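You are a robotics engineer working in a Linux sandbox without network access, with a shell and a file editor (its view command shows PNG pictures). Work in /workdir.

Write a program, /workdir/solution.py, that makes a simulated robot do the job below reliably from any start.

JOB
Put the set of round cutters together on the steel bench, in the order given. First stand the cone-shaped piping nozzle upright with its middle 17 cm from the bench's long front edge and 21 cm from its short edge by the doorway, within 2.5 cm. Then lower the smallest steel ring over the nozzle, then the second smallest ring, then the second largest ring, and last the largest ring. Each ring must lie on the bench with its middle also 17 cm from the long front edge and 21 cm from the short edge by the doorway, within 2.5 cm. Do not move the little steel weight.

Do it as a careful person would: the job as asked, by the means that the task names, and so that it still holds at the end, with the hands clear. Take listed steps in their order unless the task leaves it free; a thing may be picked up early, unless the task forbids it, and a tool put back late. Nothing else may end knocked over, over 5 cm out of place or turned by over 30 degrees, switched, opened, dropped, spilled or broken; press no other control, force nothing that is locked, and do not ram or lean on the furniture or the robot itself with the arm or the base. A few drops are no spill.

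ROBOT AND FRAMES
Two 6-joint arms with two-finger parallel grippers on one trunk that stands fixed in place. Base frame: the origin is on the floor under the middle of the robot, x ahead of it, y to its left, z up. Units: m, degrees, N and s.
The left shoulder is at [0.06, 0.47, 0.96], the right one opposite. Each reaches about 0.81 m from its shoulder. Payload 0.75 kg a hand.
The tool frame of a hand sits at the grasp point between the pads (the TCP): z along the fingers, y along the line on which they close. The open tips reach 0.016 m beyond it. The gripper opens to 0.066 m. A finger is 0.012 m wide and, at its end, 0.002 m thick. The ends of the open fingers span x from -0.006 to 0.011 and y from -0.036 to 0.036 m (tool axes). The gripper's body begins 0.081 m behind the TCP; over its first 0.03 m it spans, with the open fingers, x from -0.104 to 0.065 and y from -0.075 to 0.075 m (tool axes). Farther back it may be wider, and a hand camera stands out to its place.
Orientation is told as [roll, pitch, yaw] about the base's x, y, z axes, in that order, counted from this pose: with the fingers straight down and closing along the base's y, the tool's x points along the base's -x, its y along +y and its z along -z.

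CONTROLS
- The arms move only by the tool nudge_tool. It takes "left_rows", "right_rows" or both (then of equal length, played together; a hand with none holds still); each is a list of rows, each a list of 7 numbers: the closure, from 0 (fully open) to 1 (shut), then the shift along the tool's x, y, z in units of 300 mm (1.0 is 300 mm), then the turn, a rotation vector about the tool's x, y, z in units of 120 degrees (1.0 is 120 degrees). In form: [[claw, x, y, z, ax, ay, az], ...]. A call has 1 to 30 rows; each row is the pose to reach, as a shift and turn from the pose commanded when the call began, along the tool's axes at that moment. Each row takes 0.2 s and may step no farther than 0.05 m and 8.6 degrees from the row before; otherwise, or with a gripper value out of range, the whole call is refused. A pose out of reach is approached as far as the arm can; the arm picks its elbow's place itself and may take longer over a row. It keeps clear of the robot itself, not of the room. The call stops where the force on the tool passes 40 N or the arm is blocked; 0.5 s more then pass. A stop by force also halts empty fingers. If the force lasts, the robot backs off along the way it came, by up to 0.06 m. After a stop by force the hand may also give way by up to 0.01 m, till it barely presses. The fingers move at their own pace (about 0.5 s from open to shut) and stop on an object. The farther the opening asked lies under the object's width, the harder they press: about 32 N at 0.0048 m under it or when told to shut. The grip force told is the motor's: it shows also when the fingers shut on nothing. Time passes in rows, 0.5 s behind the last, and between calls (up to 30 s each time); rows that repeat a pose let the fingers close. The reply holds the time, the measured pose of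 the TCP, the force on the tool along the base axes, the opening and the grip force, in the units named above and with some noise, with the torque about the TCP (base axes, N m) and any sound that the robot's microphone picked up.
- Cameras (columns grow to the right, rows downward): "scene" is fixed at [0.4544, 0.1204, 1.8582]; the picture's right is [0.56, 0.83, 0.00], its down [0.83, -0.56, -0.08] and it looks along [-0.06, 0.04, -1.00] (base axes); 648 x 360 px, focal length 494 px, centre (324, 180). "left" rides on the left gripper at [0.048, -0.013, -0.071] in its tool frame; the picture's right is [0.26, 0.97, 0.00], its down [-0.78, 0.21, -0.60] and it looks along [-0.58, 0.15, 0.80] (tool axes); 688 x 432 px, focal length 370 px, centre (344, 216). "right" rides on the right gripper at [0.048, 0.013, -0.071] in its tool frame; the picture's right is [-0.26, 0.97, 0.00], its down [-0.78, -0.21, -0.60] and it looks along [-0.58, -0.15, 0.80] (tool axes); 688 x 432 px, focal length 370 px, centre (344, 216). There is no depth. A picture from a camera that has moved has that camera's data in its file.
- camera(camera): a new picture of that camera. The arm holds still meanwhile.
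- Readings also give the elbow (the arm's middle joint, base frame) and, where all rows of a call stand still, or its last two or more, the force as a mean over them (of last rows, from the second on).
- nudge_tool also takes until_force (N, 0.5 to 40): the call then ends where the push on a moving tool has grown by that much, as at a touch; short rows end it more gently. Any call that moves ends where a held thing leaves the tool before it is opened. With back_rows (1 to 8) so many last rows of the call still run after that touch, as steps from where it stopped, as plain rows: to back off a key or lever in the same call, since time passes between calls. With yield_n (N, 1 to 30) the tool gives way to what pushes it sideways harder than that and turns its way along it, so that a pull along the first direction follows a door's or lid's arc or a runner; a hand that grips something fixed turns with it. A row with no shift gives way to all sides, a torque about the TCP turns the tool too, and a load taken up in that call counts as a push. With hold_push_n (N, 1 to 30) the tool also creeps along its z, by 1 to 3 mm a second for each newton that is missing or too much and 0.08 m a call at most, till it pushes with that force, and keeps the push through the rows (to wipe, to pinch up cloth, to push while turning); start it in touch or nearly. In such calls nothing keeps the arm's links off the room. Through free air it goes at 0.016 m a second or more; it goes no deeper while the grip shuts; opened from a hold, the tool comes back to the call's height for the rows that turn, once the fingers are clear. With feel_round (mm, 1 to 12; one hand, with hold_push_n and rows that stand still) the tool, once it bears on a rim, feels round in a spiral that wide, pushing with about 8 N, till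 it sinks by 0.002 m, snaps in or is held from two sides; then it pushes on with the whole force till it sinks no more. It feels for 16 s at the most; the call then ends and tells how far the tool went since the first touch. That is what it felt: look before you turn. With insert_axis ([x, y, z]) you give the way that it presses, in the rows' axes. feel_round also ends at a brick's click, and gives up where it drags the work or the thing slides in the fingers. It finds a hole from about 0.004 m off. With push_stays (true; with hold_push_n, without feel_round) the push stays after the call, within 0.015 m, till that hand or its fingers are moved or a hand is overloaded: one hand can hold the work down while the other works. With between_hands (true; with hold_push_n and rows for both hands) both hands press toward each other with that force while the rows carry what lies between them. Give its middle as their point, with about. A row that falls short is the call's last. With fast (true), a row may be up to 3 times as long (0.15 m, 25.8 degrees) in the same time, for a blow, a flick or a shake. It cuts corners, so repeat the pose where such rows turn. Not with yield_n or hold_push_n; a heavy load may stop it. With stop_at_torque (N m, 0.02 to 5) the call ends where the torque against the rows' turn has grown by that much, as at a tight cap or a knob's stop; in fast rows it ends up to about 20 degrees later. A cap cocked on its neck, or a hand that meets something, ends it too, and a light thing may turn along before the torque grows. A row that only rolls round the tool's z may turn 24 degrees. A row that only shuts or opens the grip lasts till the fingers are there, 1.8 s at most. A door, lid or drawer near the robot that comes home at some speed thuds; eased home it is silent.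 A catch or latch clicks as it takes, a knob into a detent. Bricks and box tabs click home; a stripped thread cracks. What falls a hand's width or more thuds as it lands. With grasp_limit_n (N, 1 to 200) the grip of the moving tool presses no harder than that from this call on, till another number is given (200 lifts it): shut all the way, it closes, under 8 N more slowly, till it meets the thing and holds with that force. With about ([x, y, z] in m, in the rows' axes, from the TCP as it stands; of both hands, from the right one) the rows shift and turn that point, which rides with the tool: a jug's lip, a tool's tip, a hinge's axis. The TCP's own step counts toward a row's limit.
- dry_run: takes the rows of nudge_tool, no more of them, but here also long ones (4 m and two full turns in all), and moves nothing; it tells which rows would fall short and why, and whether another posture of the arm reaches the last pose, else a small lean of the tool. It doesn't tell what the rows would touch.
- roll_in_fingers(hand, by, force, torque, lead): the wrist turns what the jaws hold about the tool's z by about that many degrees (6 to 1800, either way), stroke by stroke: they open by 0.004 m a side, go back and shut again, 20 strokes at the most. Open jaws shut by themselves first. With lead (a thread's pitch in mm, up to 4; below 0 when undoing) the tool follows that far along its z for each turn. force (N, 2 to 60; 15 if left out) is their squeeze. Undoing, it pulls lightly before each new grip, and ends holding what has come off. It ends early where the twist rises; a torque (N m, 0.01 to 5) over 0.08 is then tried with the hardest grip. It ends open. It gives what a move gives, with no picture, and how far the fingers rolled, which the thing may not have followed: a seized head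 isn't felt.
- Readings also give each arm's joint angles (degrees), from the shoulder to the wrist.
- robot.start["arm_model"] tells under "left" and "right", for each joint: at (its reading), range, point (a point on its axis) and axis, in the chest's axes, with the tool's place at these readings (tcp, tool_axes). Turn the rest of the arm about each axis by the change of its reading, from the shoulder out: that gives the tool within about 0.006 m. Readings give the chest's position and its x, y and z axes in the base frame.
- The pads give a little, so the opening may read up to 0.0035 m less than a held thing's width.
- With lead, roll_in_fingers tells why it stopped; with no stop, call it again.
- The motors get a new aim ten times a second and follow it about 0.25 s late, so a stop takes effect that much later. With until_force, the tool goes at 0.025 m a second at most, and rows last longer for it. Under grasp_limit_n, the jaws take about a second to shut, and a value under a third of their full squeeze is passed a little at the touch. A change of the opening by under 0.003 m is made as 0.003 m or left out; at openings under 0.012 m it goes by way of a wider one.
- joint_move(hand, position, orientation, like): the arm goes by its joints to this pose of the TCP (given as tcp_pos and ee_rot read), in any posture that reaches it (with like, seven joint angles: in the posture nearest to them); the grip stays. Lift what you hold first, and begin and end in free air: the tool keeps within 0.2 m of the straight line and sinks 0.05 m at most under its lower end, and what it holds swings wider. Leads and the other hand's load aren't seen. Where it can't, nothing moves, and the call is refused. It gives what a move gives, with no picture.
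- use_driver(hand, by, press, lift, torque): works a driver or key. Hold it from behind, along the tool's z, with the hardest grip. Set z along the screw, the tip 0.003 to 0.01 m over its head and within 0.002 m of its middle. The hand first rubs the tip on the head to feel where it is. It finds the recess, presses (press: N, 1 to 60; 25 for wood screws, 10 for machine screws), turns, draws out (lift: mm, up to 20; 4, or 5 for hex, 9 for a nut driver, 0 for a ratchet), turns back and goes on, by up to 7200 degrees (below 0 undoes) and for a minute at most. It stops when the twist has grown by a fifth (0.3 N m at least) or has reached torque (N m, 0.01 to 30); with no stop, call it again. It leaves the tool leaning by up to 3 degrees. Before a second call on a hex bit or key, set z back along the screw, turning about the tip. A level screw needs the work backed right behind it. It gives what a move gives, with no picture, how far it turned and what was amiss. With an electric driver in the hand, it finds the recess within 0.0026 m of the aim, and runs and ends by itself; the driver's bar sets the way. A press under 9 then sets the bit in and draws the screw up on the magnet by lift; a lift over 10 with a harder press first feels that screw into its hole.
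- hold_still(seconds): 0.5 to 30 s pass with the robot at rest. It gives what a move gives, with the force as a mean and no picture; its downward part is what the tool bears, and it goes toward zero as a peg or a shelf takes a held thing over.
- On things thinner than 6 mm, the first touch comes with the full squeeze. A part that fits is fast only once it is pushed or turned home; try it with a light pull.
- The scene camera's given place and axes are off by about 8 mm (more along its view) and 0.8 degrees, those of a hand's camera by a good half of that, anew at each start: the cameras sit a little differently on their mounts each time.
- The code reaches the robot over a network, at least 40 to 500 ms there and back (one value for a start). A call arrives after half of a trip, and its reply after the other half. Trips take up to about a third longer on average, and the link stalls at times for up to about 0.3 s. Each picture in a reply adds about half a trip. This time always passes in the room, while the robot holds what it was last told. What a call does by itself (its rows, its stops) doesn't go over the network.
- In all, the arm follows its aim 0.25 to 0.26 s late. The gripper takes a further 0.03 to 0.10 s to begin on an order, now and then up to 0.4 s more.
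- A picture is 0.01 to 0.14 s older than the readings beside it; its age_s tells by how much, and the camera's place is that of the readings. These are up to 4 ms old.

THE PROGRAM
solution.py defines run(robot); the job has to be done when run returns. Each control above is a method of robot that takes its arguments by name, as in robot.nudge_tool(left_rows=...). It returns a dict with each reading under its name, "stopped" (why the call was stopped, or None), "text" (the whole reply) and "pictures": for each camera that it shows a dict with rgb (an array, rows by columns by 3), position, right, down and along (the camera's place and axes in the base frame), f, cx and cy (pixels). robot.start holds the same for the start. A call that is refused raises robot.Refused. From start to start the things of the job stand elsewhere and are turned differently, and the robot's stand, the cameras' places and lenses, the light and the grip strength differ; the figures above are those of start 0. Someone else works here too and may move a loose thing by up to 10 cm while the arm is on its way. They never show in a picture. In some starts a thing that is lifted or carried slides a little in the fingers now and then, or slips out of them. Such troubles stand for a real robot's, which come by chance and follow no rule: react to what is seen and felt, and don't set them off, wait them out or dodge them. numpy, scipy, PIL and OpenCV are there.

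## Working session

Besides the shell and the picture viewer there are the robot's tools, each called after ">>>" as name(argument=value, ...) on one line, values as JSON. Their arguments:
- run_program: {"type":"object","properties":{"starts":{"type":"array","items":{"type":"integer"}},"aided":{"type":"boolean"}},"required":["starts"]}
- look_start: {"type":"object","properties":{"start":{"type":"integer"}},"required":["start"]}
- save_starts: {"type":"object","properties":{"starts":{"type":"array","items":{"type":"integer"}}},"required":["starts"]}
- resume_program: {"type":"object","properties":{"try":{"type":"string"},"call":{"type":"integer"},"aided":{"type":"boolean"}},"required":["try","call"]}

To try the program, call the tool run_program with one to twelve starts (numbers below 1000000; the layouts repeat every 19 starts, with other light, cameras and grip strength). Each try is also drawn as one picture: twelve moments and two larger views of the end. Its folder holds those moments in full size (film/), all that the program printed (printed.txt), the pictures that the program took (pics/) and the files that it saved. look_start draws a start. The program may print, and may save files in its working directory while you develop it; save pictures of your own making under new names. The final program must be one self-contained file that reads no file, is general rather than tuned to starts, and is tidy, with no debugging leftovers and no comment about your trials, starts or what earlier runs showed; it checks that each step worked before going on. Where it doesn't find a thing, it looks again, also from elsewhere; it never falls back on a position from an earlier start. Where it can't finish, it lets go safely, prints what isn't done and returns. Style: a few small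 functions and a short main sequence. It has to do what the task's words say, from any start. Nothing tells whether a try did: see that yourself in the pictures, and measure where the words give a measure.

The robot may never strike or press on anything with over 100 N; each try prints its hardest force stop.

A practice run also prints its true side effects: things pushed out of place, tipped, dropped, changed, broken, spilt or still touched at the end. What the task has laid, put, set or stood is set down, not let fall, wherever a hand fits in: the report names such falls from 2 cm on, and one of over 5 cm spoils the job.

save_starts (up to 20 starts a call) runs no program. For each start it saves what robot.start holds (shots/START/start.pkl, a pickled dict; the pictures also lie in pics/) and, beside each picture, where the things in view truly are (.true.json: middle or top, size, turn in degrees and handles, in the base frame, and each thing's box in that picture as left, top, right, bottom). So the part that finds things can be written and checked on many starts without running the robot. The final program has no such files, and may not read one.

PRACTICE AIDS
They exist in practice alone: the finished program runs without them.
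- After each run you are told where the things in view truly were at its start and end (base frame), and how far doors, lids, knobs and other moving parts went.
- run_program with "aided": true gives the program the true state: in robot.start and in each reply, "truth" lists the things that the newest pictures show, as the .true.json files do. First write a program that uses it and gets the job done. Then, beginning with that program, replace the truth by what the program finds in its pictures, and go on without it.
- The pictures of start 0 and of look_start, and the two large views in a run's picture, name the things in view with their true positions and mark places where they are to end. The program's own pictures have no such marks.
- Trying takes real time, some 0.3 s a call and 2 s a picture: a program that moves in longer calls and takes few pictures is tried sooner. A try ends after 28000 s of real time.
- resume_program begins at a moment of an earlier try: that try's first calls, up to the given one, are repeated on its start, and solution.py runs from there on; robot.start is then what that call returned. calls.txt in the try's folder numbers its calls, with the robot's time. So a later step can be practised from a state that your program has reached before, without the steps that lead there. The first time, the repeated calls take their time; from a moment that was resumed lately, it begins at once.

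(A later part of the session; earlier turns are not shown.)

```bash
cd /workdir; sed -n 900,1300p old/final_037.py
```

```text
def sighting(view, shape, guess, doubt):
    return find(view, shape, guess, (*doubt, 20 if shape is NOZZLE else 0.01))


def sight(view, shape, guess, doubt, share=0.15, support=0.45):
    """The pose of a shape near a guess, or None if the picture does not show it there."""
    seen = sighting(view, shape, guess, doubt)
    plain = seen.support > support and seen.share > share
    return seen.pose if plain and abs(seen.pose.place[2] - guess.place[2]) < 0.002 + 2 * doubt[1] else None


def nested(shape):
    """A shape as it shows in the nest."""
    return shape if shape is NOZZLE else Nest([(shape, Pose(np.zeros(3)))])


def is_false_nozzle(view, pose):
    """Whether what was taken for the nozzle looks more like the weight or the flank of a ring."""
    spot = Pose(NOZZLE.middle(pose) * [1, 1, 0] + UP * NOZZLE.bottom(pose))
    support = sighting(view, NOZZLE, pose, CLOSE).support
    rivals = [(shape, sight(view, shape, spot, ROUGH if shape in RINGS else NEAR, 0.5, support))
              for shape in [WEIGHT] + RINGS * int(support < 0.7)]
    return any(rival and apart(rival.place, spot.place) < shape.radius + 0.004 for shape, rival in rivals)


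def is_false_ring(view, ring, pose):
    """Whether what was taken for a ring looks more like a larger one that lies farther off."""
    ray = pose.carry(UP * ring.height) - view.camera.place
    own, *larger = (sighting(view, other, pose.moved(ray * (other.radius / ring.radius - 1)), HELD).support
                    for other in RINGS[RINGS.index(ring):][:2])
    return any(support > own + 0.035 for support in larger)


def ways_to_lie(shape, place):
    return [Pose(place)] + [shape.resting(place, leaning, heading) for leaning in shape.leanings for heading in range(0, 360, 30)]


def likeliest(sightings):
    """The pose of the best sighting, or None if none is plain."""
    plain = [seen for seen in sightings if seen.score > 0.25 and seen.share > 0.5]
    return max(plain, key=lambda seen: seen.score).pose if plain else None


def seek(view, shape, place):
    """The pose of a shape on the bench about a place, however it has come to lie, or None."""
    sightings = [sighting(view, shape, guess, ANYWHERE) for guess in ways_to_lie(shape, place)]
    return likeliest(seen for seen in sightings if abs(shape.bottom(seen.pose) - place[2]) < 0.02)


def seek_at_nest(view, ring, place):
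    """The pose of a ring that lies round the nest, on it or beside it, or None."""
    def is_borne(pose):
        most = NOZZLE.height if apart(ring.middle(pose), place) < ring.radius + 0.005 else 0.008
        return -0.005 < ring.bottom(pose) - place[2] < most
    home = sighting(view, nested(ring), Pose(place), HOME)
    guesses = ways_to_lie(ring, place) + [Pose(place + ring.height * UP)] if home.support < 0.75 else []
    sightings = [home] + [sighting(view, ring, guess, DROPPED) for guess in guesses]
    return likeliest(seen for seen in sightings if is_borne(seen.pose))


def views_of(arm, place, axes):
    """Pictures of a place on the bench, from one side and then from another."""
    for shift in ([0, 0, 0], [0.012, 0.025, -0.04]):
        arm.travel(hover(place, axes) @ Pose(shift))
        yield arm.look()


def inspect(arm, shape, expected, axes):
    """Find a shape where it is expected or near there; tells its pose as the arm has it, or None."""
    guess = expected.moved(arm.offset)
    place = below(shape.middle(guess)) + arm.offset[2] * UP
    for view in views_of(arm, place, axes):
        pose = sight(view, shape, guess, ROUGH, 0.5) or seek(view, shape, place)
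        if pose and not (is_false_nozzle(view, pose) if shape is NOZZLE else is_false_ring(view, shape, pose)):
            return arm.level_by(pose)
    return None


def read_nest(arm, placed, place, axes):
    """Look at the things that were put together; tells the pose of each one that is there, from the outermost in."""
    best = {}
    for view in views_of(arm, place + arm.offset, axes):
        found, guess = {}, Pose(place + arm.offset)
        for shape in placed[::-1]:
            pose = sight(view, nested(shape), guess, BESIDE if found else ON_BENCH, 0.15 if found else 0.5)
            if pose:
                found[shape] = guess = pose
                view.screens.append((shape, pose))
            elif not found:
                break
        best = max(best, found, key=len)
        if len(best) == len(placed):
            break
    return best


def follow_nest(view, found, doubt):
    """Find the nest again, first as a whole and then its outermost thing by itself; tells the new poses."""
    outer, before = next(iter(found.items()))
    parts = [(shape, before.inverse() @ pose) for shape, pose in found.items()]
    whole = sight(view, Nest(parts), before, doubt, 0.1)
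    if whole is None:
        raise Trouble('the nest is not seen through the ring in the hand')
    return {shape: whole @ at for shape, at in parts} | {outer: sight(view, nested(outer), whole, NUDGED) or whole}


# ---------------------------------------------------------------- handling

class Carry:
    """One thing on its way in one hand."""
    OVER_RINGS, OVER_TIP = 0.04, NOZZLE.height + 0.014
    LIGHT, FIRM = 7, 200  # newtons of grip; a hard squeeze can shoot the cone out of the fingers

    def __init__(self, plan, others):
        self.plan, self.arm, self.shape, self.axes = plan, plan.arm, plan.shape, plan.putting
        self.hold, self.origin, self.height = hold_of(plan.shape, plan.tilt, plan.side), None, self.OVER_RINGS
        if any(other is NOZZLE and off_path(place, plan.start.place, plan.end.place) < plan.shape.radius + 0.02
               for other, place in others):
            self.height = self.OVER_TIP

    @property
    def pose(self):
        return self.arm.tool @ self.hold

    def at(self, pose, height=0.0, axes=None):
        """The tool pose that has the thing so high over a pose."""
        return holding(self.hold, pose.moved(height * UP), self.axes if axes is None else axes)

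    def grasp(self, pose):
        """The tool pose that grips the thing at a pose, with the fingertips off the bench."""
        tool = self.at(pose, 0, self.plan.taking)
        room = tool.carry(hand_parts(gape(self.shape)))[..., 2].min() - self.shape.bottom(pose)
        return tool.moved(UP * max(0, 0.001 - room))

    def take(self, pose):
        """Grip the thing that was seen at a pose, and lift it."""
        arm, shape = self.arm, self.shape
        arm.grip(gape(shape))
        arm.travel(self.grasp(pose) @ Pose([0, 0, -0.045]))
        arm.settle(self.grasp(pose) @ Pose([0, 0, -0.03]), within=0.003)
        pose = sight(arm.look(), shape, pose, CLOSE)
        if pose is None:
            raise Trouble(f'the {shape.name} is no longer where it was')
        arm.settle(self.grasp(pose), within=0.002)
        arm.grip(0, grasp_limit_n=self.LIGHT if shape is NOZZLE else self.FIRM)
        if not self.gripped():
            raise Trouble(f'the fingers did not get the {shape.name}')
        self.origin, self.hold = pose, arm.tool.inverse() @ pose
        arm.move(arm.tool.moved(self.height * UP), pace=0.015)

    def gripped(self):
        """Whether the fingers stand as far apart as the thing is thick."""
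        width = 2 * self.shape.radius
        least, most = (0.0005, 0.007) if is_wide(self.shape) else (min(width - 0.008, width * 0.8 - 0.01), width + 0.003)
        return least < self.arm.opening < most

    def check(self):
        """See how the thing sits in the fingers; tells the picture."""
        view = self.arm.look()
        held, slid = (sighting(view, self.shape, self.pose, doubt) for doubt in (HELD, SLID))
        seen = slid if slid.score > held.score + 0.025 else held
        if seen.support < 0.3 or not self.gripped():
            raise Trouble(f'the {self.shape.name} is not seen in the hand')
        self.hold = self.arm.tool.inverse() @ seen.pose
        view.screens.append((self.shape, seen.pose))
        return view

    def sink(self, tool):
        """Go down to a tool pose in short steps; tells whether nothing bore the thing on the way."""
        left, before = self.arm.tool.place[2] - tool.place[2], np.inf
        while 0.0025 < left < before - 0.002:
            self.arm.move(tool.moved(UP * max(0, left - 0.005)), pace=0.005)
            left, before = self.arm.tool.place[2] - tool.place[2], left
        return left < 0.005

    def touch_down(self):
        """Sink straight down till the bench bears the thing."""
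        if self.sink(self.arm.tool.moved(-0.04 * UP)):
            raise Trouble(f'the {self.shape.name} finds no support')

    def set_down(self, pose):
        """Carry the thing to a pose and set it on the bench."""
        self.arm.move(*self.arm.way(self.arm.tool, self.at(pose, self.height)))
        self.check()
        self.arm.settle(self.at(pose, 0.016), within=0.002)
        self.touch_down()

    def bring_over(self, nest, inner):
        """Carry a ring up to the nest, and then over the nozzle's tip."""
        short = nest.moved((self.shape.radius + inner.radius + 0.01) * unit(self.origin.place - nest.place))
        self.arm.move(*self.arm.way(self.arm.tool, self.at(short, self.height)), self.at(short, self.OVER_TIP))
        self.check()
        self.arm.move(self.at(short, self.OVER_TIP), self.at(nest, self.OVER_TIP), pace=0.015)

    def look_through(self, found, doubt):
        """See the ring and, through it, the things of the nest; tells their poses."""
        found = follow_nest(self.check(), found, doubt)
        if lean(next(iter(found.values())).axes.T @ self.pose.axes) > LEVEL:
            raise Trouble(f'the {self.shape.name} has turned in the fingers')
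        return found

    def thread(self, rim, found):
        """Sink a ring past a rim, a pinched one till the fingertips are just above that; tells whether it went, and level."""
        tool = self.at(rim, -0.02)
        if is_wide(self.shape):
            tool = tool.moved(UP * (rim.place[2] + 0.002 - tool.carry(Fingers.BLADE)[:, 2].min()))
        if not self.sink(tool):
            return False
        view = self.arm.look()
        view.screens += found.items()
        return lean((sight(view, self.shape, self.pose, SLID, support=0.65) or rim).axes) < LEVEL

    def lower_over(self, found):
        """Lower a ring round the things of the nest; where it catches, lift it and come down a little turned and aside."""
        inner = next(iter(found))
        self.bring_over(found[inner], inner)
        for count in range(7):
            found = self.look_through(found, NEAR)
            self.sink(self.at(found[inner], inner.height + 0.008))
            found = self.look_through(found, CLOSE)
            if self.thread(found[inner].moved(yawed(144 * count) @ [0.0004 * count, 0, inner.height]), found):
                return None if is_wide(self.shape) else self.touch_down()
            turned = yawed((12, -12, 0)[count % 3]) @ self.plan.putting
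            self.axes = turned if self.arm.strain(self.at(found[inner], 0, turned)) < np.inf else self.plan.putting
            self.arm.move(self.at(found[inner], self.OVER_TIP), pace=0.015)
        raise Trouble(f'the {self.shape.name} does not go over the {inner.name}')

    def put_away(self):
        """Set the thing where it came from, or aside if it did not stand there, as long as the fingers have it."""
        if self.origin and self.gripped():
            pose, axes = (self.origin, self.plan.taking) if self.plan.nests else (self.plan.end.moved(self.arm.offset), None)
            raised = self.arm.tool.moved(UP * max(0, self.OVER_TIP + pose.place[2] - self.pose.place[2]))
            self.arm.move(raised, *self.arm.way(raised, self.at(pose, self.OVER_TIP, axes)), self.at(pose, 0.02, axes), pace=0.015)
            self.touch_down()

    def let_go(self):
        self.arm.grip(max(self.arm.opening, 0.014 if is_wide(self.shape) else gape(self.shape)))
        self.arm.move(self.arm.tool @ Pose([0, 0, -0.05]), pace=0.015)
        self.arm.grip(Arm.SPAN)


# ---------------------------------------------------------------- the job

class Job:
    """What has been put together so far, and where the other things were last seen or looked for in vain."""

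    def __init__(self, robot):
        self.robot, self.corner, self.viewpoint = robot, None, None
        self.placed, self.in_place, self.failed = [], [], []
        self.arms = [Arm(robot, side) for side in ('left', 'right')]
        self.last, self.misses, self.slack = {}, [], 0.008
        for arm in self.arms:
            arm.calibrate(robot.start['pictures'][arm.side])

    def survey(self):
        """Park the arms and look at the bench from above."""
        for arm in self.arms:
            arm.park()
        view = View(self.robot.camera(camera='scene')['pictures']['scene'])
        for link in self.arms[0].links() + self.arms[1].links():
            view.block(link, 2)
        self.corner = self.corner or find_corner(view)
        return Survey(view, self.corner, self.placed)

    def lead(self, survey, shape):
        """The most likely pose of a shape among those that were searched least; where the hand keeps failing comes later."""
        last = self.last.get(shape, Pose(survey.goal))
        spots = [Pose(place) for place in survey.places_of(shape)]
        near = [spot for spot in spots if apart(spot.place, last.place) < 0.12 or shape not in self.last]
        round_about = [Pose(below(last.place) + yawed(yaw) @ [far, 0, 0]) for far in (0.08, 0.18) for yaw in range(0, 360, 60)]
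        poses = near[:2 * (lean(last.axes) < LEVEL)] + [last] + near + spots
        poses.sort(key=lambda pose: sum(apart(pose.place, plan.start.place) < 0.03 for plan in self.failed) // 2)
        poses += [pose for pose in round_about if (self.corner.local(pose.place)[:2] > 0.02).all()]
        return min(poses, key=lambda pose: sum(apart(pose.place, miss) < 0.015 for miss in self.misses))

    def align(self, offset):
        """Take note of how far the arms' readings lie from what the picture from above tells."""
        for arm in self.arms:
            arm.offset = offset

    def locate(self, survey, shape, aside):
        """Find a shape with a hand's camera; tells the plan for it and its pose as that arm has it."""
        expected = self.lead(survey, shape)
        self.misses.append(expected.place)
        for _ in range(3):
            on_nest = bool(self.placed) and apart(shape.middle(expected), survey.nest) < shape.radius + self.placed[-1].radius
            plan = plan_move(self.arms, survey, shape, expected, aside or on_nest, self.failed)
            pose = inspect(plan.arm, shape, expected, plan.taking)
            if pose is None:
                break
            if not on_nest:
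                self.align(np.r_[plan.arm.offset[:2], shape.bottom(pose) - BENCH_Z])
            seen = self.last[shape] = pose.moved(-plan.arm.offset)
            alike = lean(expected.axes.T @ seen.axes) < LEVEL
            surveyed = any(np.array_equal(expected.place, place) for place in survey.places_of(shape))
            if alike and np.linalg.norm(seen.place - expected.place) < 0.022:
                self.align(pose.place - expected.place if surveyed else plan.arm.offset)
                self.misses.clear()
                return plan, pose
            if alike and surveyed and not self.placed and np.linalg.norm(pose.place - expected.place) < 0.055:
                self.align(pose.place - expected.place)
                self.misses.clear()
                raise Trouble(f'the cameras differ on the place of the {shape.name}; looking again')
            expected = seen
        raise Trouble(f'the {shape.name} is not where it seemed to be')

    def check_nest(self, survey):
        """See that all that was placed still lies together; tells the pose of each, from the outermost in."""
        arm, axes = self.viewpoint
        found = read_nest(arm, self.placed, survey.nest, axes)
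        if not found or len(self.placed) == 2 > len(found):
            lost = self.placed[0 if found else -1]
            self.placed, self.last[lost] = ORDER[:ORDER.index(lost)], Pose(survey.nest)
            raise Trouble(f'the {lost.name} is not in its place')
        self.align(found[self.placed[-1]].place - survey.nest)
        self.in_place = [shape for shape, pose in found.items() if apart(pose.place - arm.offset, survey.goal) < TOLERANCE]
        return found

    def confirm(self, survey, ring):
        """See how a ring lies that was let go at the nest, and count it as placed if it lies round that."""
        arm, axes = self.viewpoint
        place = survey.nest + arm.offset
        pose = next(filter(None, (seek_at_nest(view, ring, place) for view in views_of(arm, place, axes))), None)
        if pose:
            self.last[ring] = pose.moved(-arm.offset)
            self.placed += [ring] * survey.is_home(self.last[ring])

    def move(self, survey, plan, pose):
        """Take a thing that was seen at a pose to where the plan has it end."""
        shape, found = plan.shape, None
        if plan.nests and self.placed:
            self.viewpoint = plan.arm, plan.putting
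            found = self.check_nest(survey)
        carry = Carry(plan, survey.others(shape, plan.start.place, not plan.nests))
        try:
            carry.take(pose)
            if found:
                carry.lower_over(found)
            else:
                carry.set_down(plan.end.moved(plan.arm.offset))
                self.placed += [shape] * plan.nests
        except Trouble:
            self.failed.append(plan)
            carry.put_away()
            raise
        finally:
            if carry.origin:
                self.last[shape] = Pose(below(shape.middle(carry.pose) - plan.arm.offset))
            carry.let_go()
            if found and apart(self.last[shape].place, survey.nest) < 0.06:
                self.confirm(survey, shape)

    def step(self):
        """Look at the bench and do the next thing that is to do."""
        survey = self.survey()
        if self.placed == [NOZZLE] and apart(survey.nest, survey.goal) > self.slack:
            self.placed, self.slack = [], self.slack + 0.002
        elif self.placed == ORDER:
            self.check_nest(survey)
        else:
            due = ORDER[len(self.placed)]
            shape = survey.in_way_of(due) or due
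            plan, pose = self.locate(survey, shape, shape is not due)
            if shape is due and survey.is_home(pose.moved(-plan.arm.offset)):
                self.placed.append(shape)
            else:
                self.move(survey, plan, pose)


def attempt(robot, action):
    """Do something and tell of any trouble on the way."""
    try:
        action()
    except (Trouble, robot.Refused) as trouble:
        print(f'Trouble: {trouble}')


def run(robot):
    job, furthest, in_vain = Job(robot), 0, 0
    while len(job.in_place) < len(ORDER) and in_vain < PATIENCE:
        attempt(robot, job.step)
        in_vain = 0 if len(job.placed) > furthest else in_vain + 1
        furthest = max(furthest, len(job.placed))
    for arm in job.arms:
        attempt(robot, arm.park)
    missing = [shape.name for shape in ORDER if shape not in job.in_place]
    print(f'Not done. Not seen in place: {", ".join(missing)}.' if missing else 'Done.')
```

```bash
cd /workdir; sed -n 60,150p runs/039_start43/log.txt | cut -c1-220; cat exp/far.py; cat mk.sh
```

```text
 #48 r set_down z38 err [-0.5  0.6  3.1] 0.2 F [4 0 7] o18.7
 #49 r set_down z38 err [ 0.5 -1.3 -0.5] 0.4 F [ 5 -1  5] o18.7
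 #50 r sink z32 err [-0.2 -0.5 -0.1] 0.1 F [1 1 6] o18.7
 #51 r sink z27 err [-0.4 -0.5 -1.7] 0.2 F [-4  0  4] o18.7
 #52 r sink z20 err [ 0.6 -0.9  4.3] 0.2 F [ 4 -1  9] o18.7
 #54 r let_go z57 err [0.6 0.8 3. ] 0.6 F [23 -1 -3] o41.7
 #56 r park z190 err [-1.8  0.7  2. ] 1.0 F [8 2 4] o65.7
SURVEY goal [592.3 -71.2] nest off [ 7.7 -4.8] {'44': [638, -14], '74': [444, -140], '64': [530, -136], '54': [488, -58]} [[716, 142]] t 529 call 57
 #58 r inspect z80 err [-0.7  1.1 -5.5] 0.7 F [-20   0   0] o65.7
   pic8 44 mm ring sup 0.82 share 1.00 d [-1.6 -0.4  1.1] [0.1 0.5 0. ] lean 0 inspect
   pic8 44 mm ring sup 0.82 share 1.00 d [-0. -0.  0.] [ 0.  0. -0.] lean 1 is_false_ring
   pic8 54 mm ring sup 0.70 share 1.00 d [ 0.4  0.3 -0.1] [-0.1 -0.1  0. ] lean 0 is_false_ring
SETUP 44 mm ring [700.9 -16.7 900. ] 66.61040530149813 65
 #60 r inspect z81 err [-0.7 -0.9  0.2] 0.3 F [-25   4  -1] o65.7
   pic9 44 mm ring sup 0.71 share 1.00 d [-1.7 -0.3 -2.8] [-0.9  2.  -0. ] lean 2 inspect
   pic9 44 mm ring sup 0.68 share 1.00 d [-0.3  1.9 -1.6] [-0.9  1.7  0. ] lean 4 is_false_ring
   pic9 54 mm ring sup 0.61 share 1.00 d [ 1.   1.2 -0.6] [-0.2 -0.4  0. ] lean 2 is_false_ring
 #63 r take z49 err [-0.7 -1.   0.6] 0.4 F [-19   2   2] o61.6
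 #64 r take z43 err [-0.9  0.9 -2. ] 0.4 F [-26   3   2] o61.6
   pic10 44 mm ring sup 0.37 share 1.00 d [0.3 8.9 1. ] [ 0.3 -0.2 -0. ] lean 0 sight_again
 #67 r let_go z62 err [-0.1  0.4  1.5] 0.5 F [26 -5 -5] o61.6
Trouble: the 44 mm ring is no longer where it was
 #69 r park z190 err [-2.2  1.3  1.5] 1.0 F [11  1  5] o65.7
SURVEY goal [592.3 -71.2] nest off [ 7.7 -4.8] {'74': [444, -140], '44': [638, -16], '64': [530, -136], '54': [488, -58]} [[716, 142]] t 639 call 70
 #71 r inspect z81 err [ 0.4  0.3 -6.1] 0.8 F [-20  -1  -1] o65.7
   pic11 44 mm ring sup 0.81 share 1.00 d [3.  2.6 3.6] [ 0.8 -2.  -0. ] lean 2 inspect
   pic11 44 mm ring sup 0.83 share 1.00 d [-0.  -0.1  0. ] [-0.  -0.1 -0. ] lean 2 is_false_ring
   pic11 54 mm ring sup 0.67 share 1.00 d [ 0.3  0.2 -0.1] [-0.1  0.1 -0. ] lean 2 is_false_ring
SETUP 44 mm ring [701.9 -18.  900. ] 67.32908342501837 65
 #73 r inspect z82 err [-2.4 -1.6  0.4] 0.4 F [-25   4  -2] o65.7
   pic12 44 mm ring sup 0.69 share 1.00 d [-1.5 -0.  -2.8] [-1.   1.7 -0. ] lean 2 inspect
   pic12 44 mm ring sup 0.68 share 1.00 d [-0.6  0.7 -1. ] [-1.1  1.6  0. ] lean 4 is_false_ring
   pic12 54 mm ring sup 0.62 share 1.00 d [ 0.6  1.7 -0.6] [ 0.1  0.2 -0. ] lean 2 is_false_ring
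 #76 r take z50 err [-4.  -0.   0.1] 0.5 F [-23   3   2] o61.6
 #77 r take z43 err [-1.2 -0.4 -2.1] 0.3 F [-27   6   2] o61.6
   pic13 44 mm ring sup 0.48 share 1.00 d [-0.7  8.   0.5] [-0.6  0.4  0. ] lean 1 sight_again
 #79 r take z31 err [-1.3  0.8 -4.3] 0.5 F [-31   4   3] o61.6
 #80 r take z31 err [ 0.  -0.4 -3.9] 0.7 F [-17   2   3] o61.6
 #81 r take z31 err [-1.1  1.1  0.5] 0.1 F [28 -5 -6] o61.6
 #83 r take z88 err [-0.1 -0.7 -0.6] 0.2 F [ 0  1 -9] o40.9
 #84 r set_down z88 err [-1.7 -1.5  0. ] 0.3 F [-14  -2   0] o40.9
   pic14 44 mm ring sup 0.63 share 0.77 d [-5.6  0.3  0.9] [ 0.8  0.6 -0. ] lean 2 check
   pic14 44 mm ring sup 0.63 share 0.77 d [-5.6  0.3  0.8] [ 0.7  1.  -0. ] lean 2 check
 #86 r set_down z47 err [ -1.5   1.7 -11.6] 1.4 F [-10   0   5] o40.9
 #87 r set_down z47 err [ 0.9 -0.6  0.5] 0.6 F [ 6  1 -9] o40.9
 #88 r sink z42 err [ 0.4 -1.5  9.4] 0.8 F [-4  0 -7] o40.9
 #90 r let_go z76 err [-2.2 -0.2  3.1] 0.2 F [31  2 -2] o61.9
SETUP done
 #92 r park z190 err [0.2 1.  0.4] 0.7 F [11  1  6] o65.8
SURVEY goal [592.3 -71.2] nest off [ 1.7 -6.8] {'74': [444, -140], '64': [530, -136], '54': [488, -58]} [[716, 142]] t 811 call 93
PLAN 44 mm  r -35/0 s3.6
    [ 590. -324.  900.] [594. -78.] offset [ -0.7 -11.2  -3.2] twist [-2.7 -2.3  0. ]
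 #95 r inspect z103 err [-1.7 -0.3 -4.2] 0.8 F [-15   1  -2] o65.8
   pic15 44 mm ring sup 0.00 share 0.00 d [  8.2 -75.8   6.4] [ 3.5  1.5 -0. ] lean 4 inspect
 #97 r inspect z142 err [-3.1  0.   0.9] 0.1 F [-16   3  -6] o65.8
   pic16 44 mm ring sup 0.32 share 0.55 d [-55.7  53.9   3.9] [ 0.5 -2.6  0. ] lean 3 inspect
   pic16 44 mm ring sup 0.78 share 0.65 d [ 85.5 -48.9   1.5] [  9.2 -15.9  11.4] lean 72 seek
   pic16 44 mm ring sup 0.78 share 0.49 d [ 89.2 -35.8   3.2] [-10.9  -6.3   7.5] lean 103 seek
   pic16 44 mm ring sup 0.76 share 0.54 d [ 83.2 -40.    1.9] [ -4.   -6.9 -20.1] lean 98 seek
   pic16 44 mm ring sup 0.75 share 0.67 d [ 83.9 -44.1   2.1] [  9.1 -15.9  11.5] lean 108 seek
   pic16 44 mm ring sup 0.75 share 0.67 d [ 89.3 -49.6   2.2] [ 16.   -9.2 -17.3] lean 108 seek
   pic16 44 mm ring sup 0.76 share 0.65 d [ 0.1  0.1 -0.1] [ 0.  -0.1  0.1] lean 72 is_false_ring
   pic16 54 mm ring sup 0.80 share 0.55 d [-4.  -3.7 -1.8] [ 0.7 -0.8  0.1] lean 71 is_false_ring
PLAN 44 mm  r +85/0 s5.3 ASIDE lean 72>72
    [ 662.5 -380.4  920.7] [ 680.2 -383.3] offset [ -0.7 -11.2  -0.6] twist [-2.7 -2.3  0. ]
 #100 r inspect z84 err [-0.4  2.4 -5.4] 0.7 F [3 1 8] o65.8
   pic17 44 mm ring sup 0.49 share 1.00 d [-36.6 -32.8  -0.4] [ 2.1 -2.3 -0.2] lean 69 inspect
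   pic17 44 mm ring sup 0.36 share 1.00 d [-0.6  0.6  0.4] [ 0.8 -1.1  0.4] lean 67 is_false_ring
   pic17 54 mm ring sup 0.26 share 1.00 d [-4.8 -3.6 -2.4] [ 1.4 -1.5 -0.3] lean 67 is_false_ring
PLAN 44 mm  r +80/0 s2.3 ASIDE lean 69>69
    [ 625.9 -413.3  920.3] [ 643.3 -416.1] offset [ -0.7 -11.2  -0.6] twist [-2.7 -2.3  0. ]
 #102 r inspect z92 err [-1.9 -0.5  2.7] 0.3 F [3 0 7] o65.8
   pic18 44 mm ring sup 0.54 share 0.88 d [ 24.7 -40.    3. ] [ 7.9 -9.3  0.6] lean 56 inspect
   pic18 44 mm ring sup 0.43 share 0.84 d [-0.3 -0.1 -0.5] [ 0.5 -0.3 -0.3] lean 56 is_false_ring
   pic18 54 mm ring sup 0.49 share 0.89 d [-4.4 -3.4 -4. ] [ 0.2 -0.1 -0.1] lean 56 is_false_ring
 #104 r inspect z118 err [0.1 0.1 2.7] 0.2 F [2 0 6] o65.8
   pic19 44 mm ring sup 0.53 share 1.00 d [-8.1 -9.   8.1] [ 7.  -8.3  0.6] lean 58 inspect
   pic19 44 mm ring sup 0.52 share 1.00 d [-1.2  1.2  0.2] [ 0.1 -0.1 -0. ] lean 58 is_false_ring
   pic19 54 mm ring sup 0.29 share 1.00 d [-4.6 -3.9 -3.7] [ 0.5 -1.   0.4] lean 57 is_false_ring
 #107 r take z87 err [-1.9  1.5 -0.5] 0.4 F [-15   1  -2] o61.9
 #108 r take z74 err [ 0.1 -1.3 -0.2] 0.3 F [-15   1  -1] o61.9
   pic20 44 mm ring sup 0.38 share 1.00 d [-1. -3.  5.] [ 1.2 -1.2 -0.2] lean 56 sight_again
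 #111 r let_go z118 err [ 0.4 -0.1  0.5] 0.2 F [21  0  2] o61.9
Trouble: the 44 mm ring is no longer where it was
 #113 r park z190 err [-0.5 -0.2  3. ] 0.4 F [11  1  4] o65.8
SURVEY goal [592.3 -71.2] nest off [ 1.7 -6.8] {'74': [444, -140], '64': [530, -136], '54': [488, -58], '44': [582, -314]} [[550, -302], [716, 142]] t 1291 call 114
PLAN 44 mm  r +60/0 s10.4 ASIDE lean 58>0
    [ 617.8 -422.3  918.4] [566.  56.] offset [ -0.7 -11.2   9.4] twist [-2.7 -2.3  0. ]
 #115 r inspect z103 err [-1.3  0.7 -3. ] 0.4 F [-4  0  3] o65.8
   pic21 44 mm ring sup 0.37 share 1.00 d [ -1.7 -19.9 -23. ] [-2.6  2.   0.9] lean 61 inspect
 #117 r inspect z127 err [ 0.8 -1.2 -1.1] 0.1 F [23  3  5] o65.8

# practice only: first put a thing far away
_F=dict(done=False)
_step=Job.step
def step(self):
    key=np.r_[self.robot.start['left_tcp_pos'],self.robot.start['right_tcp_pos']]; k,r,ang=FAR[min(FAR,key=lambda x:np.abs(key-x).sum())]
    if _F['done'] and len(self.placed)>k: self.in_place=ORDER; return
    if _F['done'] or len(self.placed)<k: return _step(self)
    survey=self.survey()
    shape=ORDER[k]; start=self.lead(survey,shape); arm=min(self.arms,key=lambda a:apart(a.shoulder,start.place))
    end=Pose(below(arm.shoulder+yawed(arm.heading(start.place)+ang)@[r,0,0])); things=survey.others(shape,start.place)
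    pose=inspect(arm,shape,start,hand_axes(arm.heading(start.place),48)); self.align(pose.place-start.place)
    plan=Plan(shape,start,stances([arm],shape,start,things),end,stances([arm],shape,end,things),False)
    print('SETUP',shape.name,end.place*1000,plan.strain,plan.tilt)
    pose=inspect(arm,shape,start,plan.taking); self.move(survey,plan,pose); _F['done']=True; self.last.pop(shape); print('SETUP done')
Job.step=step
FAR={(0.2717, 0.1013, 1.0929, 0.3157, -0.1614, 1.0932): (0, 0.785, 0), (0.3472, 0.6954, 1.0766, 0.2983, -0.1915, 1.0941): (1, 0.782, 3), (0.2731, 0.0987, 1.0922, 0.3025, -0.1848, 1.0942): (0, 0.788, 0), (0.3556, 0.6845, 1.0818, 0.3036, -0.183, 1.1387): (1, 0.785, -3), (0.347, 0.6954, 1.077, 0.2628, -0.1234, 1.0932): (0, 0.775, 1), (0.3559, 0.6841, 1.0817, 0.2644, -0.1192, 1.0938): (1, 0.775, 0)}
#!/bin/sh
cd /workdir
if [ "$1" = final ]; then cat src/[a-g]_*.py > solution.py; else cat src/[a-g]_*.py exp/debug.py $1 > solution.py; fi
python -m py_compile solution.py && python -c "import runpy; runpy.run_path('solution.py')" && echo built
```

```bash
cd /workdir; sed -n 150,260p runs/039_start43/log.txt | cut -c1-200; ls runs/039_start43 runs/039_start43/pics | head -80; cat vw.py; cat mont.py
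```

```text
 #117 r inspect z127 err [ 0.8 -1.2 -1.1] 0.1 F [23  3  5] o65.8
   pic22 44 mm ring sup 0.55 share 1.00 d [-27.2  -5.3  -5. ] [-5.5  6.2 -0.1] lean 66 inspect
   pic22 44 mm ring sup 0.54 share 1.00 d [-0.1  0.   0.2] [-0.2  0.1  0.1] lean 66 is_false_ring
   pic22 54 mm ring sup 0.56 share 1.00 d [-1.8  1.3  1.1] [-0.   0.1 -0.1] lean 66 is_false_ring
PLAN 44 mm  r -80/0 s1.9 ASIDE lean 66>66
    [ 590.6 -427.6  919.9] [ 607.6 -430.3] offset [ -0.7 -11.2   2.9] twist [-2.7 -2.3  0. ]
 #120 r inspect z111 err [-0.3  0.2  2.7] 0.6 F [4 0 7] o65.8
   pic23 44 mm ring sup 0.00 share 0.00 d [ 26.4 -68.2  16.1] [ 2.3 -3.6  1.7] lean 62 inspect
 #122 r inspect z156 err [-0.1 -1.4 -0.2] 0.2 F [-26   1 -12] o65.8
   pic24 44 mm ring sup 0.00 share 0.00 d [-68.8  54.3   1.9] [ 1.7 -3.   1.8] lean 63 inspect
Trouble: the 44 mm ring is not where it seemed to be
 #125 r park z190 err [-0.4 -0.4  1.8] 0.8 F [8 1 2] o65.8
SURVEY goal [592.3 -71.2] nest off [ 1.7 -6.8] {'74': [444, -140], '64': [530, -136], '54': [488, -58]} [[716, 142]] t 1626 call 126
PLAN 44 mm  r -80/0 s1.9 ASIDE lean 66>66
    [ 590.6 -427.6  919.9] [ 607.6 -430.3] offset [ -0.7 -11.2   2.9] twist [-2.7 -2.3  0. ]
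 #128 r inspect z111 err [ 0.3 -0.3 -3.2] 0.4 F [-2 -1  4] o65.8
   pic25 44 mm ring sup 0.00 share 0.00 d [ 26.8 -64.2  14.9] [ 2.1 -3.1  1.1] lean 62 inspect
   pic25 44 mm ring sup 0.70 share 0.60 d [ 45.5 -54.8   2.6] [ 0.5 -0.8 -6.1] lean 89 seek
   pic25 44 mm ring sup 0.83 share 0.48 d [-65.6  55.9   1.3] [7.  0.  6.5] lean 83 seek
   pic25 44 mm ring sup 0.68 share 0.73 d [-38.7  71.9   0.5] [ -1.5   0.9 -19.8] lean 88 seek
   pic25 44 mm ring sup 0.71 share 0.60 d [ 0.  -0.1  0.1] [ 0. -0. -0.] lean 89 is_false_ring
   pic25 54 mm ring sup 0.68 share 0.65 d [-0.2  0.4 -0. ] [ 0. -0. -0.] lean 89 is_false_ring
PLAN 44 mm  r +110/0 s2.4 ASIDE lean 89>89
    [ 633.3 -480.7  921.8] [ 644.4 -489.4] offset [ -0.7 -11.2   5.5] twist [-2.7 -2.3  0. ]
 #131 r inspect z93 err [-0.9 -1.3  2.3] 0.4 F [3 0 6] o65.8
   pic26 44 mm ring sup 0.00 share 0.00 d [-20.8  73.7  11. ] [-1.1  2.3  1.9] lean 92 inspect
 #133 r inspect z121 err [ 1.  -0.2  1. ] 0.2 F [1 0 6] o65.8
   pic27 44 mm ring sup 0.21 share 1.00 d [  3.2  -2.4 -26.6] [ 1.  -2.3 -0.4] lean 87 inspect
Trouble: the 44 mm ring is not where it seemed to be
 #135 r park z190 err [ 0.1 -0.9  0.9] 1.0 F [11 -2  5] o65.8
SURVEY goal [592.3 -71.2] nest off [ 1.7 -6.8] {'74': [444, -140], '54': [488, -58], '64': [530, -136]} [[714, 142]] t 1984 call 136
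PLAN 44 mm  r +110/0 s2.4 ASIDE lean 89>89
    [ 633.3 -480.7  921.8] [ 644.4 -489.4] offset [ -0.7 -11.2   5.5] twist [-2.7 -2.3  0. ]
 #137 r inspect z93 err [ 0.6 -1.1 -1.5] 0.2 F [ 3 -1  8] o65.8
   pic28 44 mm ring sup 0.00 share 0.00 d [-19.6  73.7   4.2] [-0.5  1.2  1.6] lean 90 inspect
 #139 r inspect z121 err [-0.1 -0.4  1.9] 0.3 F [-1 -1  6] o65.8
   pic29 44 mm ring sup 0.21 share 1.00 d [ -4.6  -3.3 -20.6] [ 0.2 -0.4 -2.4] lean 89 inspect
Trouble: the 44 mm ring is not where it seemed to be
 #141 r park z190 err [-1.  -1.1  0.7] 1.0 F [11 -2  6] o65.8
SURVEY goal [592.3 -71.2] nest off [ 1.7 -6.8] {'74': [444, -140], '64': [530, -136], '54': [488, -58]} [[716, 142]] t 2165 call 142
PLAN 44 mm  r -35/0 s4.1
    [ 578. -310.  900.] [594. -78.] offset [ -0.7 -11.2   5.5] twist [-2.7 -2.3  0. ]
 #144 r inspect z111 err [ 1.7  0.6 -2.5] 0.3 F [-8  1  1] o65.8
   pic30 44 mm ring sup 0.00 share 0.00 d [ 11.6 -71.7  11.4] [ 5.  -0.9  0. ] lean 5 inspect
   pic30 44 mm ring sup 0.75 share 0.48 d [-61.8  61.5   2.4] [23.6  0.   3.8] lean 66 seek
   pic30 44 mm ring sup 0.81 share 0.46 d [-66.2  64.3   2.8] [23.3  0.   3.8] lean 113 seek
 #146 r inspect z151 err [ 0.7 -0.4  0. ] 0.3 F [ 1  2 -8] o65.8
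   pic31 44 mm ring sup 0.35 share 0.49 d [-52.4  46.7  16.7] [-0.2 -3.1 -0. ] lean 3 inspect
   pic31 44 mm ring sup 0.77 share 0.60 d [ 87.4 -56.9   2.3] [ 14.8  -8.5 -17.9] lean 73 seek
   pic31 44 mm ring sup 0.82 share 0.49 d [0.3 0.3 0.1] [ 0.1 -0.2  0.2] lean 73 is_false_ring
   pic31 54 mm ring sup 0.84 share 0.50 d [-4.  -3.7 -1.6] [ 0.7 -0.8  0.2] lean 72 is_false_ring
PLAN 44 mm  r -90/0 s6.0 ASIDE lean 73>73
    [ 657.9 -379.8  920.8] [ 675.8 -382.8] offset [ -0.7 -11.2   8.8] twist [-2.7 -2.3  0. ]
 #148 r inspect z113 err [0.3 0.7 1.3] 0.4 F [5 1 7] o65.8
   pic32 44 mm ring sup 0.34 share 1.00 d [ 17.6   8.6 -21.6] [-1.9  1.9  0.5] lean 76 inspect
   pic32 44 mm ring sup 0.59 share 1.00 d [16.4 20.   3.2] [-4.6 -2.7 10.4] lean 95 seek
   pic32 44 mm ring sup 0.58 share 1.00 d [10.7 13.2 -3.3] [ -2.7  -4.7 -19.3] lean 95 seek
   pic32 44 mm ring sup 0.60 share 1.00 d [12.6 16.8  2.7] [-6.2 -3.6 10.4] lean 83 seek
   pic32 44 mm ring sup 0.58 share 1.00 d [17.6 22.5  2.3] [ -2.8  -4.8 -19.4] lean 85 seek
   pic32 44 mm ring sup 0.60 share 1.00 d [0.  0.  0.3] [-0. -0. -0.] lean 83 is_false_ring
   pic32 54 mm ring sup 0.50 share 1.00 d [-4.6  5.1 -2.1] [-0.9 -0.8  0. ] lean 82 is_false_ring
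PLAN 44 mm  r +90/0 s9.6 ASIDE lean 83>83
    [ 673.7 -340.6  921.6] [ 690.8 -364.8] offset [ -0.7 -11.2  11.7] twist [-2.7 -2.3  0. ]
 #150 r inspect z100 err [ 0.5 -1.5 -0.3] 0.3 F [-20   1  -3] o65.8
   pic33 44 mm ring sup 0.39 share 1.00 d [-23.    3.5  15.2] [-0.9 -1.  -1.2] lean 82 inspect
 #152 r inspect z146 err [ 0.9 -2.2 -1.3] 0.2 F [-20   1  -7] o65.8
   pic34 44 mm ring sup 0.41 share 1.00 d [-25.7   6.   26.5] [-0.7 -0.7 -0.6] lean 82 inspect
Trouble: the 44 mm ring is not where it seemed to be
 #154 r park z190 err [1.  1.1 3.6] 0.6 F [10 -1  5] o65.8
SURVEY goal [592.3 -71.2] nest off [ 1.7 -6.8] {'74': [444, -140], '64': [530, -136], '54': [488, -58]} [[716, 142]] t 2548 call 155
PLAN 44 mm  r +90/0 s9.6 ASIDE lean 83>83
    [ 673.7 -340.6  921.6] [ 690.8 -364.8] offset [ -0.7 -11.2  11.7] twist [-2.7 -2.3  0. ]
 #156 r inspect z100 err [-2.  -1.2 -6.3] 0.7 F [-19   0  -3] o65.8
   pic35 44 mm ring sup 0.38 share 1.00 d [-23.4   3.   13.4] [-1.6 -1.6 -1.4] lean 81 inspect
 #158 r inspect z146 err [-1.2 -1.3  1. ] 0.3 F [-22   1  -8] o65.8
   pic36 44 mm ring sup 0.42 share 1.00 d [-25.8   5.7  26.5] [-0.3 -0.4 -0.8] lean 82 inspect
Trouble: the 44 mm ring is not where it seemed to be
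 #160 r park z190 err [ 0.2 -0.9  1.7] 0.8 F [11  1  5] o65.8
SURVEY goal [592.3 -71.2] nest off [ 1.7 -6.8] {'74': [444, -140], '64': [530, -136], '54': [488, -58], '44': [578, -312]} [[550, -302], [716, 142]] t 2779 call 161
PLAN 44 mm  r -30/0 s13.0
    [ 598. -340.  900.] [594. -78.] offset [ -0.7 -11.2  11.7] twist [-2.7 -2.3  0. ]
 #162 r inspect z120 err [ 0.7  0.9 -2.5] 0.4 F [4 1 7] o65.8
   pic37 44 mm ring sup 0.00 share 0.00 d [-69.5 -25.6   3. ] [ 0.6 -1.9  0. ] lean 2 inspect
 #164 r inspect z160 err [-0.3  1.2 -0.6] 0.3 F [23  5  6] o65.8
   pic38 44 mm ring sup 0.22 share 0.32 d [37.6 74.2 14.9] [0.1 0.9 0. ] lean 1 inspect
   pic38 44 mm ring sup 0.89 share 0.44 d [ 29.2 123.2   6.6] [  0.  -21.2  12.6] lean 69 seek
Trouble: the 44 mm ring is not where it seemed to be
 #166 r park z190 err [-1.3  0.4  1.7] 0.5 F [11  0  5] o65.8
SURVEY goal [592.3 -71.2] nest off [ 1.7 -6.8] {'74': [444, -140], '64': [530, -136], '54': [488, -58], '44': [580, -314]} [[596, -348], [550, -302], [716, 142]] t 2964 call 167
PLAN 44 mm  r -30/0 s10.1
    [ 556. -290.  900.] [594. -78.] offset [ -0.7 -11.2  11.7] twist [-2.7 -2.3  0. ]
 #168 r inspect z120 err [ 1.7  1.7 -3. ] 0.5 F [4 1 6] o65.8
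   pic39 44 mm ring sup 0.00 share 0.00 d [-68.9 -26.    1.7] [-2.1 -0.3  0. ] lean 2 inspect
   pic39 44 mm ring sup 0.67 share 0.94 d [96.6 55.1 -5.4] [-7.7 -4.4 -1.8] lean 99 seek
   pic39 44 mm ring sup 0.69 share 0.71 d [-54.1   4.5  -0. ] [-1.5  2.6 11.1] lean 87 seek
   pic39 44 mm ring sup 0.64 share 0.89 d [95.1 56.2 -7.3] [-3.  -1.7  0.7] lean 87 seek
   pic39 44 mm ring sup 0.71 share 0.69 d [-0.1 -0.3 -0.1] [-0.3  0.3 -1.1] lean 87 is_false_ring
   pic39 54 mm ring sup 0.72 share 0.75 d [ 5.2  4.1 -0.3] [-0.3  0.2 -1.2] lean 87 is_false_ring
PLAN 44 mm  r -75/0 s1.4 ASIDE lean 87>87
    [ 514.9 -278.   921.8] [ 517.7 -293. ] offset [ -0.7 -11.2  11.7] twist [-2.7 -2.3  0. ]
 #170 r inspect z104 err [-2.1  2.6  1.8] 0.2 F [1 1 7] o65.8
   pic40 44 mm ring sup 0.00 share 0.00 d [-53.7  66.9   7.8] [ 1.7 -1.5  5.8] lean 89 inspect
 #172 r inspect z130 err [-0.3  2.5  0.4] 0.1 F [16  0  1] o65.8
   pic41 44 mm ring sup 0.28 share 0.61 d [-46.7 -49.8 -14.5] [ 1.7 -2.1 -2.3] lean 90 inspect
Trouble: the 44 mm ring is not where it seemed to be
 #174 r park z190 err [-1.7 -0.2  3.3] 1.1 F [11  2  6] o65.8
SURVEY goal [592.3 -71.2] nest off [ 1.7 -6.8] {'74': [444, -140], '64': [530, -136], '54': [488, -58]} [[716, 142]] t 3271 call 175
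PLAN 44 mm  r -85/0 s0.9 ASIDE lean 87>87
    [ 514.9 -278.   921.8] [ 517.7 -293. ] offset [ -0.7 -11.2  11.7] twist [-2.7 -2.3  0. ]
 #176 r inspect z116 err [-0.5  0.5 -2.1] 0.1 F [ 2 -1  6] o65.8
   pic42 44 mm ring sup 0.39 share 0.90 d [-42.7 -10.1  -2.3] [-2.4  2.8  0.1] lean 83 inspect
runs/039_start43:
calls.txt
data.pkl
film
film.png
joints.pkl
log.txt
pics
printed.txt
solution.py

runs/039_start43/pics:
000_left.json
000_left.png
000_right.json
000_right.png
000_scene.json
000_scene.png
003_scene.json
003_scene.png
006_left.json
006_left.png
011_left.json
011_left.png
018_scene.json
018_scene.png
021_left.json
021_left.png
026_left.json
026_left.png
032_left.json
032_left.png
047_scene.json
047_scene.png
050_right.json
050_right.png
055_right.json
055_right.png
061_right.json
061_right.png
073_scene.json
073_scene.png
076_right.json
076_right.png
078_right.json
078_right.png
083_right.json
083_right.png
089_scene.json
089_scene.png
092_right.json
092_right.png
094_right.json
094_right.png
099_right.json
099_right.png
107_right.json
107_right.png
116_scene.json
116_scene.png
120_right.json
120_right.png
123_right.json
123_right.png
127_right.json
127_right.png
130_right.json
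130_right.png
132_right.json
132_right.png
136_right.json
136_right.png
142_scene.json
142_scene.png
144_right.json
144_right.png
147_right.json
147_right.png
151_right.json
151_right.png
import sys,glob,pickle
from util import *
exec(''.join(open(f).read() for f in sorted(glob.glob('src/[a-f]_*.py'))))
SH={s.name:s for s in ORDER+[WEIGHT,BOWL]}
def shp(x): return SH[x] if isinstance(x,str) else Nest([(SH[n],Pose(*p)) for n,p in x])
def view_of(d):
    pl,ax=d['camera']; v=View(dict(position=pl,right=ax[:,0],down=ax[:,1],along=ax[:,2],f=d['f'],cx=d['centre'][0]+.5,cy=d['centre'][1]+.5,rgb=cv2.imdecode(d['rgb'],1)))
    for f in Fingers(d['opening']).bodies(): v.block(Pose(*d['tool']).carry(f),4)
    return v
def overlay(d,v=None,fits=None):
    v=v or view_of(d); im=v.rgb.copy()
    for k,f in enumerate(fits or d['fits']):
        v.screens=[(SH[n],Pose(*p)) for n,p in f['screens']]
        pts,px,n,w,vis=v.trace(shp(f['shape']),Pose(*f['pose']))
        for p,q in zip(px,vis): cv2.circle(im,tuple(int(x) for x in p+.5),1,[(0,255,0),(0,255,255),(255,255,0),(255,0,255),(255,255,255)][k%5] if q else (255,0,0),-1)
    return im
def log(run): return pickle.load(open(glob.glob(f'runs/*{run}/data.pkl')[-1],'rb'))
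if __name__=='__main__':
    L=log(sys.argv[1]); ims=[]
    for a in sys.argv[2:]:
        d=L[int(a.rstrip('r'))]; im=view_of(d).rgb.copy() if a.endswith('r') else overlay(d); cv2.putText(im,a,(5,20),0,.7,(255,255,0),2); ims.append(im)
    while len(ims)%2: ims.append(ims[0]*0)
    save('pics/a.png',np.vstack([np.hstack(ims[i:i+2]) for i in range(0,len(ims),2)]))
import sys,glob
from util import *
run=sys.argv[1]; ims=[]; cols=int(sys.argv[2])
for a in sys.argv[3:]:
    f=glob.glob(f'runs/{run}/pics/{int(a):03d}_*.png')[-1]; p=load(f[:-4]); im=p['rgb']
    if 'scene' in f:
        im=top(p,.25,.25+.432*1.2,-.42,-.42+.688*1.2,.915,.0012)[:432,:688]
    im=cv2.resize(im,(688,432)).copy(); cv2.putText(im,f.split('/')[-1][:-4],(5,20),0,.7,(255,255,0),2); ims.append(im)
while len(ims)%cols: ims.append(ims[0]*0)
save('pics/a.png',np.vstack([np.hstack(ims[i:i+cols]) for i in range(0,len(ims),cols)]))
```

```bash
cd /workdir; cat exp/debug.py; cat runs/037_start71/printed.txt | head -30; cat runs/037_start81/printed.txt | head -30
```

```text
# ---- development only
import pickle, time, sys
np.set_printoptions(precision=1,suppress=True,linewidth=200)
_S=dict(joints=[],n=0,log=[],scene=[],t=time.time(),truth={},f=None)
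_find,_send,_move,_look,_run,_survey,_plan=find,Arm.send,Arm.move,Arm.look,run,Job.survey,plan_move
_print=print
def _log(*a): _print(*a,file=_S['f'],flush=True)
def print(*a): _log(*a); _print(f"#{_S['n']}",*[str(x)[:150] for x in a])
def _nm(s): return getattr(s,'name',None) or 'Nest'+'+'.join(x.name[:2] for x,_ in getattr(s,'parts',[]))
def _by(k):
    f=sys._getframe(k)
    while f.f_code.co_name in('sight','sighting','<genexpr>','<listcomp>','settle','travel','views_of'): f=f.f_back
    return f.f_code.co_name
def _key(o): return 'r%d'%round(max(o['size'][:2])*1000) if o['name']=='pastry ring' else o['name']
def _err(a,pa,b,pb):
    T={_key(o):o for o in _S.get('last') or []}; A,B=T.get('r'+a.name[:2]),T.get('r'+b.name[:2])
    if not(A and B): return ''
    t=(np.array(A['centre'])-B['centre'])*1000
    return 'TRUE %s ERR %s tilt %.0f'%(t-[0,0,30],(a.middle(pa)-b.middle(pb))*1000-t,A['tilt'])
def find(view,shape,guess,doubt,tries=8):
    r=_find(view,shape,guess,doubt,tries)
    if hasattr(view,'n'):
        g=guess.gap_to(r.pose); by=_by(2)
        if by[:4]!='seek' or r.score>.25: _log(f'   pic{view.n} {_nm(shape)} sup {r.support:.2f} share {r.share:.2f} d',g[:3]*1000,np.degrees(g[3:]),'lean %.0f'%lean(r.pose.axes),by)
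        P=lambda p:(p.place,p.axes)
        _S['log'][view.n]['fits'].append(dict(shape=[(_nm(s),P(a)) for s,a in shape.parts] if isinstance(shape,Nest) else _nm(shape),guess=P(guess),doubt=doubt,pose=P(r.pose),support=r.support,share=r.share,score=r.score,screens=[(_nm(s),P(a)) for s,a in view.screens],by=by))
        if by=='follow_nest':
            h=view.screens[-1][1]; o=shape.parts[0][0] if isinstance(shape,Nest) else shape; _log('      foot',(h.place-r.pose.carry(UP*o.height))*1000,'askew %.1f'%lean(r.pose.axes.T@h.axes),_err(view.screens[-1][0],h,o,r.pose))
    return r
def _note(reading):
    for o in reading.get('truth') or []:
        _S['truth']['r%d'%round(max(o['size'][:2])*1000) if o['name']=='pastry ring' else o['name']]=o
def look(self):
    v=_look(self); v.n=len(_S['log'])
    _S['log'].append(dict(rgb=cv2.imencode('.jpg',v.rgb,[1,98])[1] if 0 else cv2.imencode('.png',v.rgb)[1],camera=(v.camera.place,v.camera.axes),f=v.focal,centre=v.centre,tool=(self.tool.place,self.tool.axes),opening=self.opening,side=self.side,fits=[],truth=_S.get('last'),call=_S['n']))
    return v
def send(self,aims,**k):
    try: _send(self,aims,**k)
    except Trouble: _log('   STOP in',_by(3),self.reading['stopped'],self.read('wrist_force')); raise
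    _note(self.reading)
def move(self,*poses,**k):
    q0=self.posture(self.told); o0=self.posture(self.aim)
    _move(self,*poses,**k); q=self.posture(self.told)
    _S['joints'].append(dict(side=self.side,q0=q0,o0=o0,q=q,o=self.posture(self.aim),w=self.posture(self.twisted(poses[-1],-1)),n=len(poses),by=sys._getframe(1).f_code.co_name,reach=apart(poses[-1].place,self.shoulder),claw=self.claw,F=self.read('wrist_force')))
    g=poses[-1].gap_to(self.tool); R=yawed(self.heading(poses[-1].place))
    _log(f" #{_S['n']} {self.side[0]} {_by(2)} z{(poses[-1].place[2]-BENCH_Z)*1000:.0f} err",g[:3]@R*1000,'%.1f'%np.degrees(np.linalg.norm(g[3:])),'F',(self.read('wrist_force')@R).round().astype(int),'o%.1f'%(self.opening*1000))
def _surv(self):
    s=_survey(self); _S['job']=self
    _log('SURVEY goal',s.goal[:2]*1000,'nest off',(s.nest-s.goal)[:2]*1000,{r.name[:2]:(p[:2]*1000).round().astype(int).tolist() for r,p in s.rings.items()},[(p[:2]*1000).round().astype(int).tolist() for p in s.small],'t',int(time.time()-_S['t']),'call',_S['n'])
    return s
def plan_move(*a,**k):
    p=_plan(*a,**k)
    print('PLAN %s %s %+.0f/%d s%.1f%s'%(p.shape.name[:6],p.arm.side[0],p.tilt,p.side,p.strain,'' if p.nests else ' ASIDE')+(' lean %.0f>%.0f'%(lean(p.start.axes),lean(p.end.axes)) if lean(p.start.axes)>1 else ''))
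    _log('   ',p.start.place*1000,p.end.place[:2]*1000,'offset',p.arm.offset*1000,'twist',np.degrees(p.arm.twist)); return p
_thread=Carry.thread
def thread(self,rim,found):
    r=_thread(self,rim,found); print('THREAD',self.shape.name[:2],r,(self.pose.place-rim.place)*1000); return r
Carry.thread=thread
Arm.send,Arm.move,Arm.look,Job.survey=send,move,look,_surv
def run(robot):
    _S['f']=open('log.txt','w'); robot0=robot
    class R:
        def __getattr__(self,k):
            a=getattr(robot0,k)
            if k not in('nudge_tool','camera','joint_move','hold_still'): return a
            def call(**kw):
                _S['n']+=1; r=a(**kw)
                if k=='camera':
                    _S['last']=r.get('truth'); _note(r)
                    if kw['camera']=='scene': _S['scene'].append(r['pictures']['scene'])
                if k=='joint_move': _log('   joint_move',kw['hand'],r['stopped'],r[kw['hand']+'_joint angles'])
                return r
            return call
    try: _run(R())
    finally:
        pickle.dump(_S['log'],open('data.pkl','wb')); pickle.dump(_S['joints'],open('joints.pkl','wb'));  print('real',int(time.time()-_S['t']),'pics',len(_S['log']))
Trouble: the nozzle is no longer where it was
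Trouble: the nozzle is out of reach
Trouble: the nozzle is out of reach
Trouble: the nozzle is out of reach
Trouble: the nozzle is out of reach
Trouble: the nozzle is out of reach
Trouble: the nozzle is not where it seemed to be
Trouble: the nozzle is not where it seemed to be
Trouble: the nozzle is out of reach
Trouble: the nozzle is out of reach
Trouble: the nozzle is out of reach
Trouble: the nozzle is not where it seemed to be
Trouble: the nozzle is not where it seemed to be
Trouble: the nozzle is not where it seemed to be
Not done. Not seen in place: nozzle, 44 mm ring, 54 mm ring, 64 mm ring, 74 mm ring.
Trouble: the 44 mm ring is no longer where it was
Trouble: the 44 mm ring is out of reach
Trouble: the 44 mm ring is out of reach
Trouble: the 44 mm ring is out of reach
Trouble: the 44 mm ring is not where it seemed to be
Trouble: the 44 mm ring is not where it seemed to be
Trouble: the 44 mm ring is out of reach
Trouble: the 44 mm ring is not where it seemed to be
Trouble: the 44 mm ring is not where it seemed to be
Trouble: the 44 mm ring is out of reach
Not done. Not seen in place: 44 mm ring, 54 mm ring, 64 mm ring, 74 mm ring.
```

```bash
cd /workdir; export OMP_NUM_THREADS=1 OPENBLAS_NUM_THREADS=1; python vw.py 039_start43 10 14 16 17 18 25
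```

```text
(no output)
```

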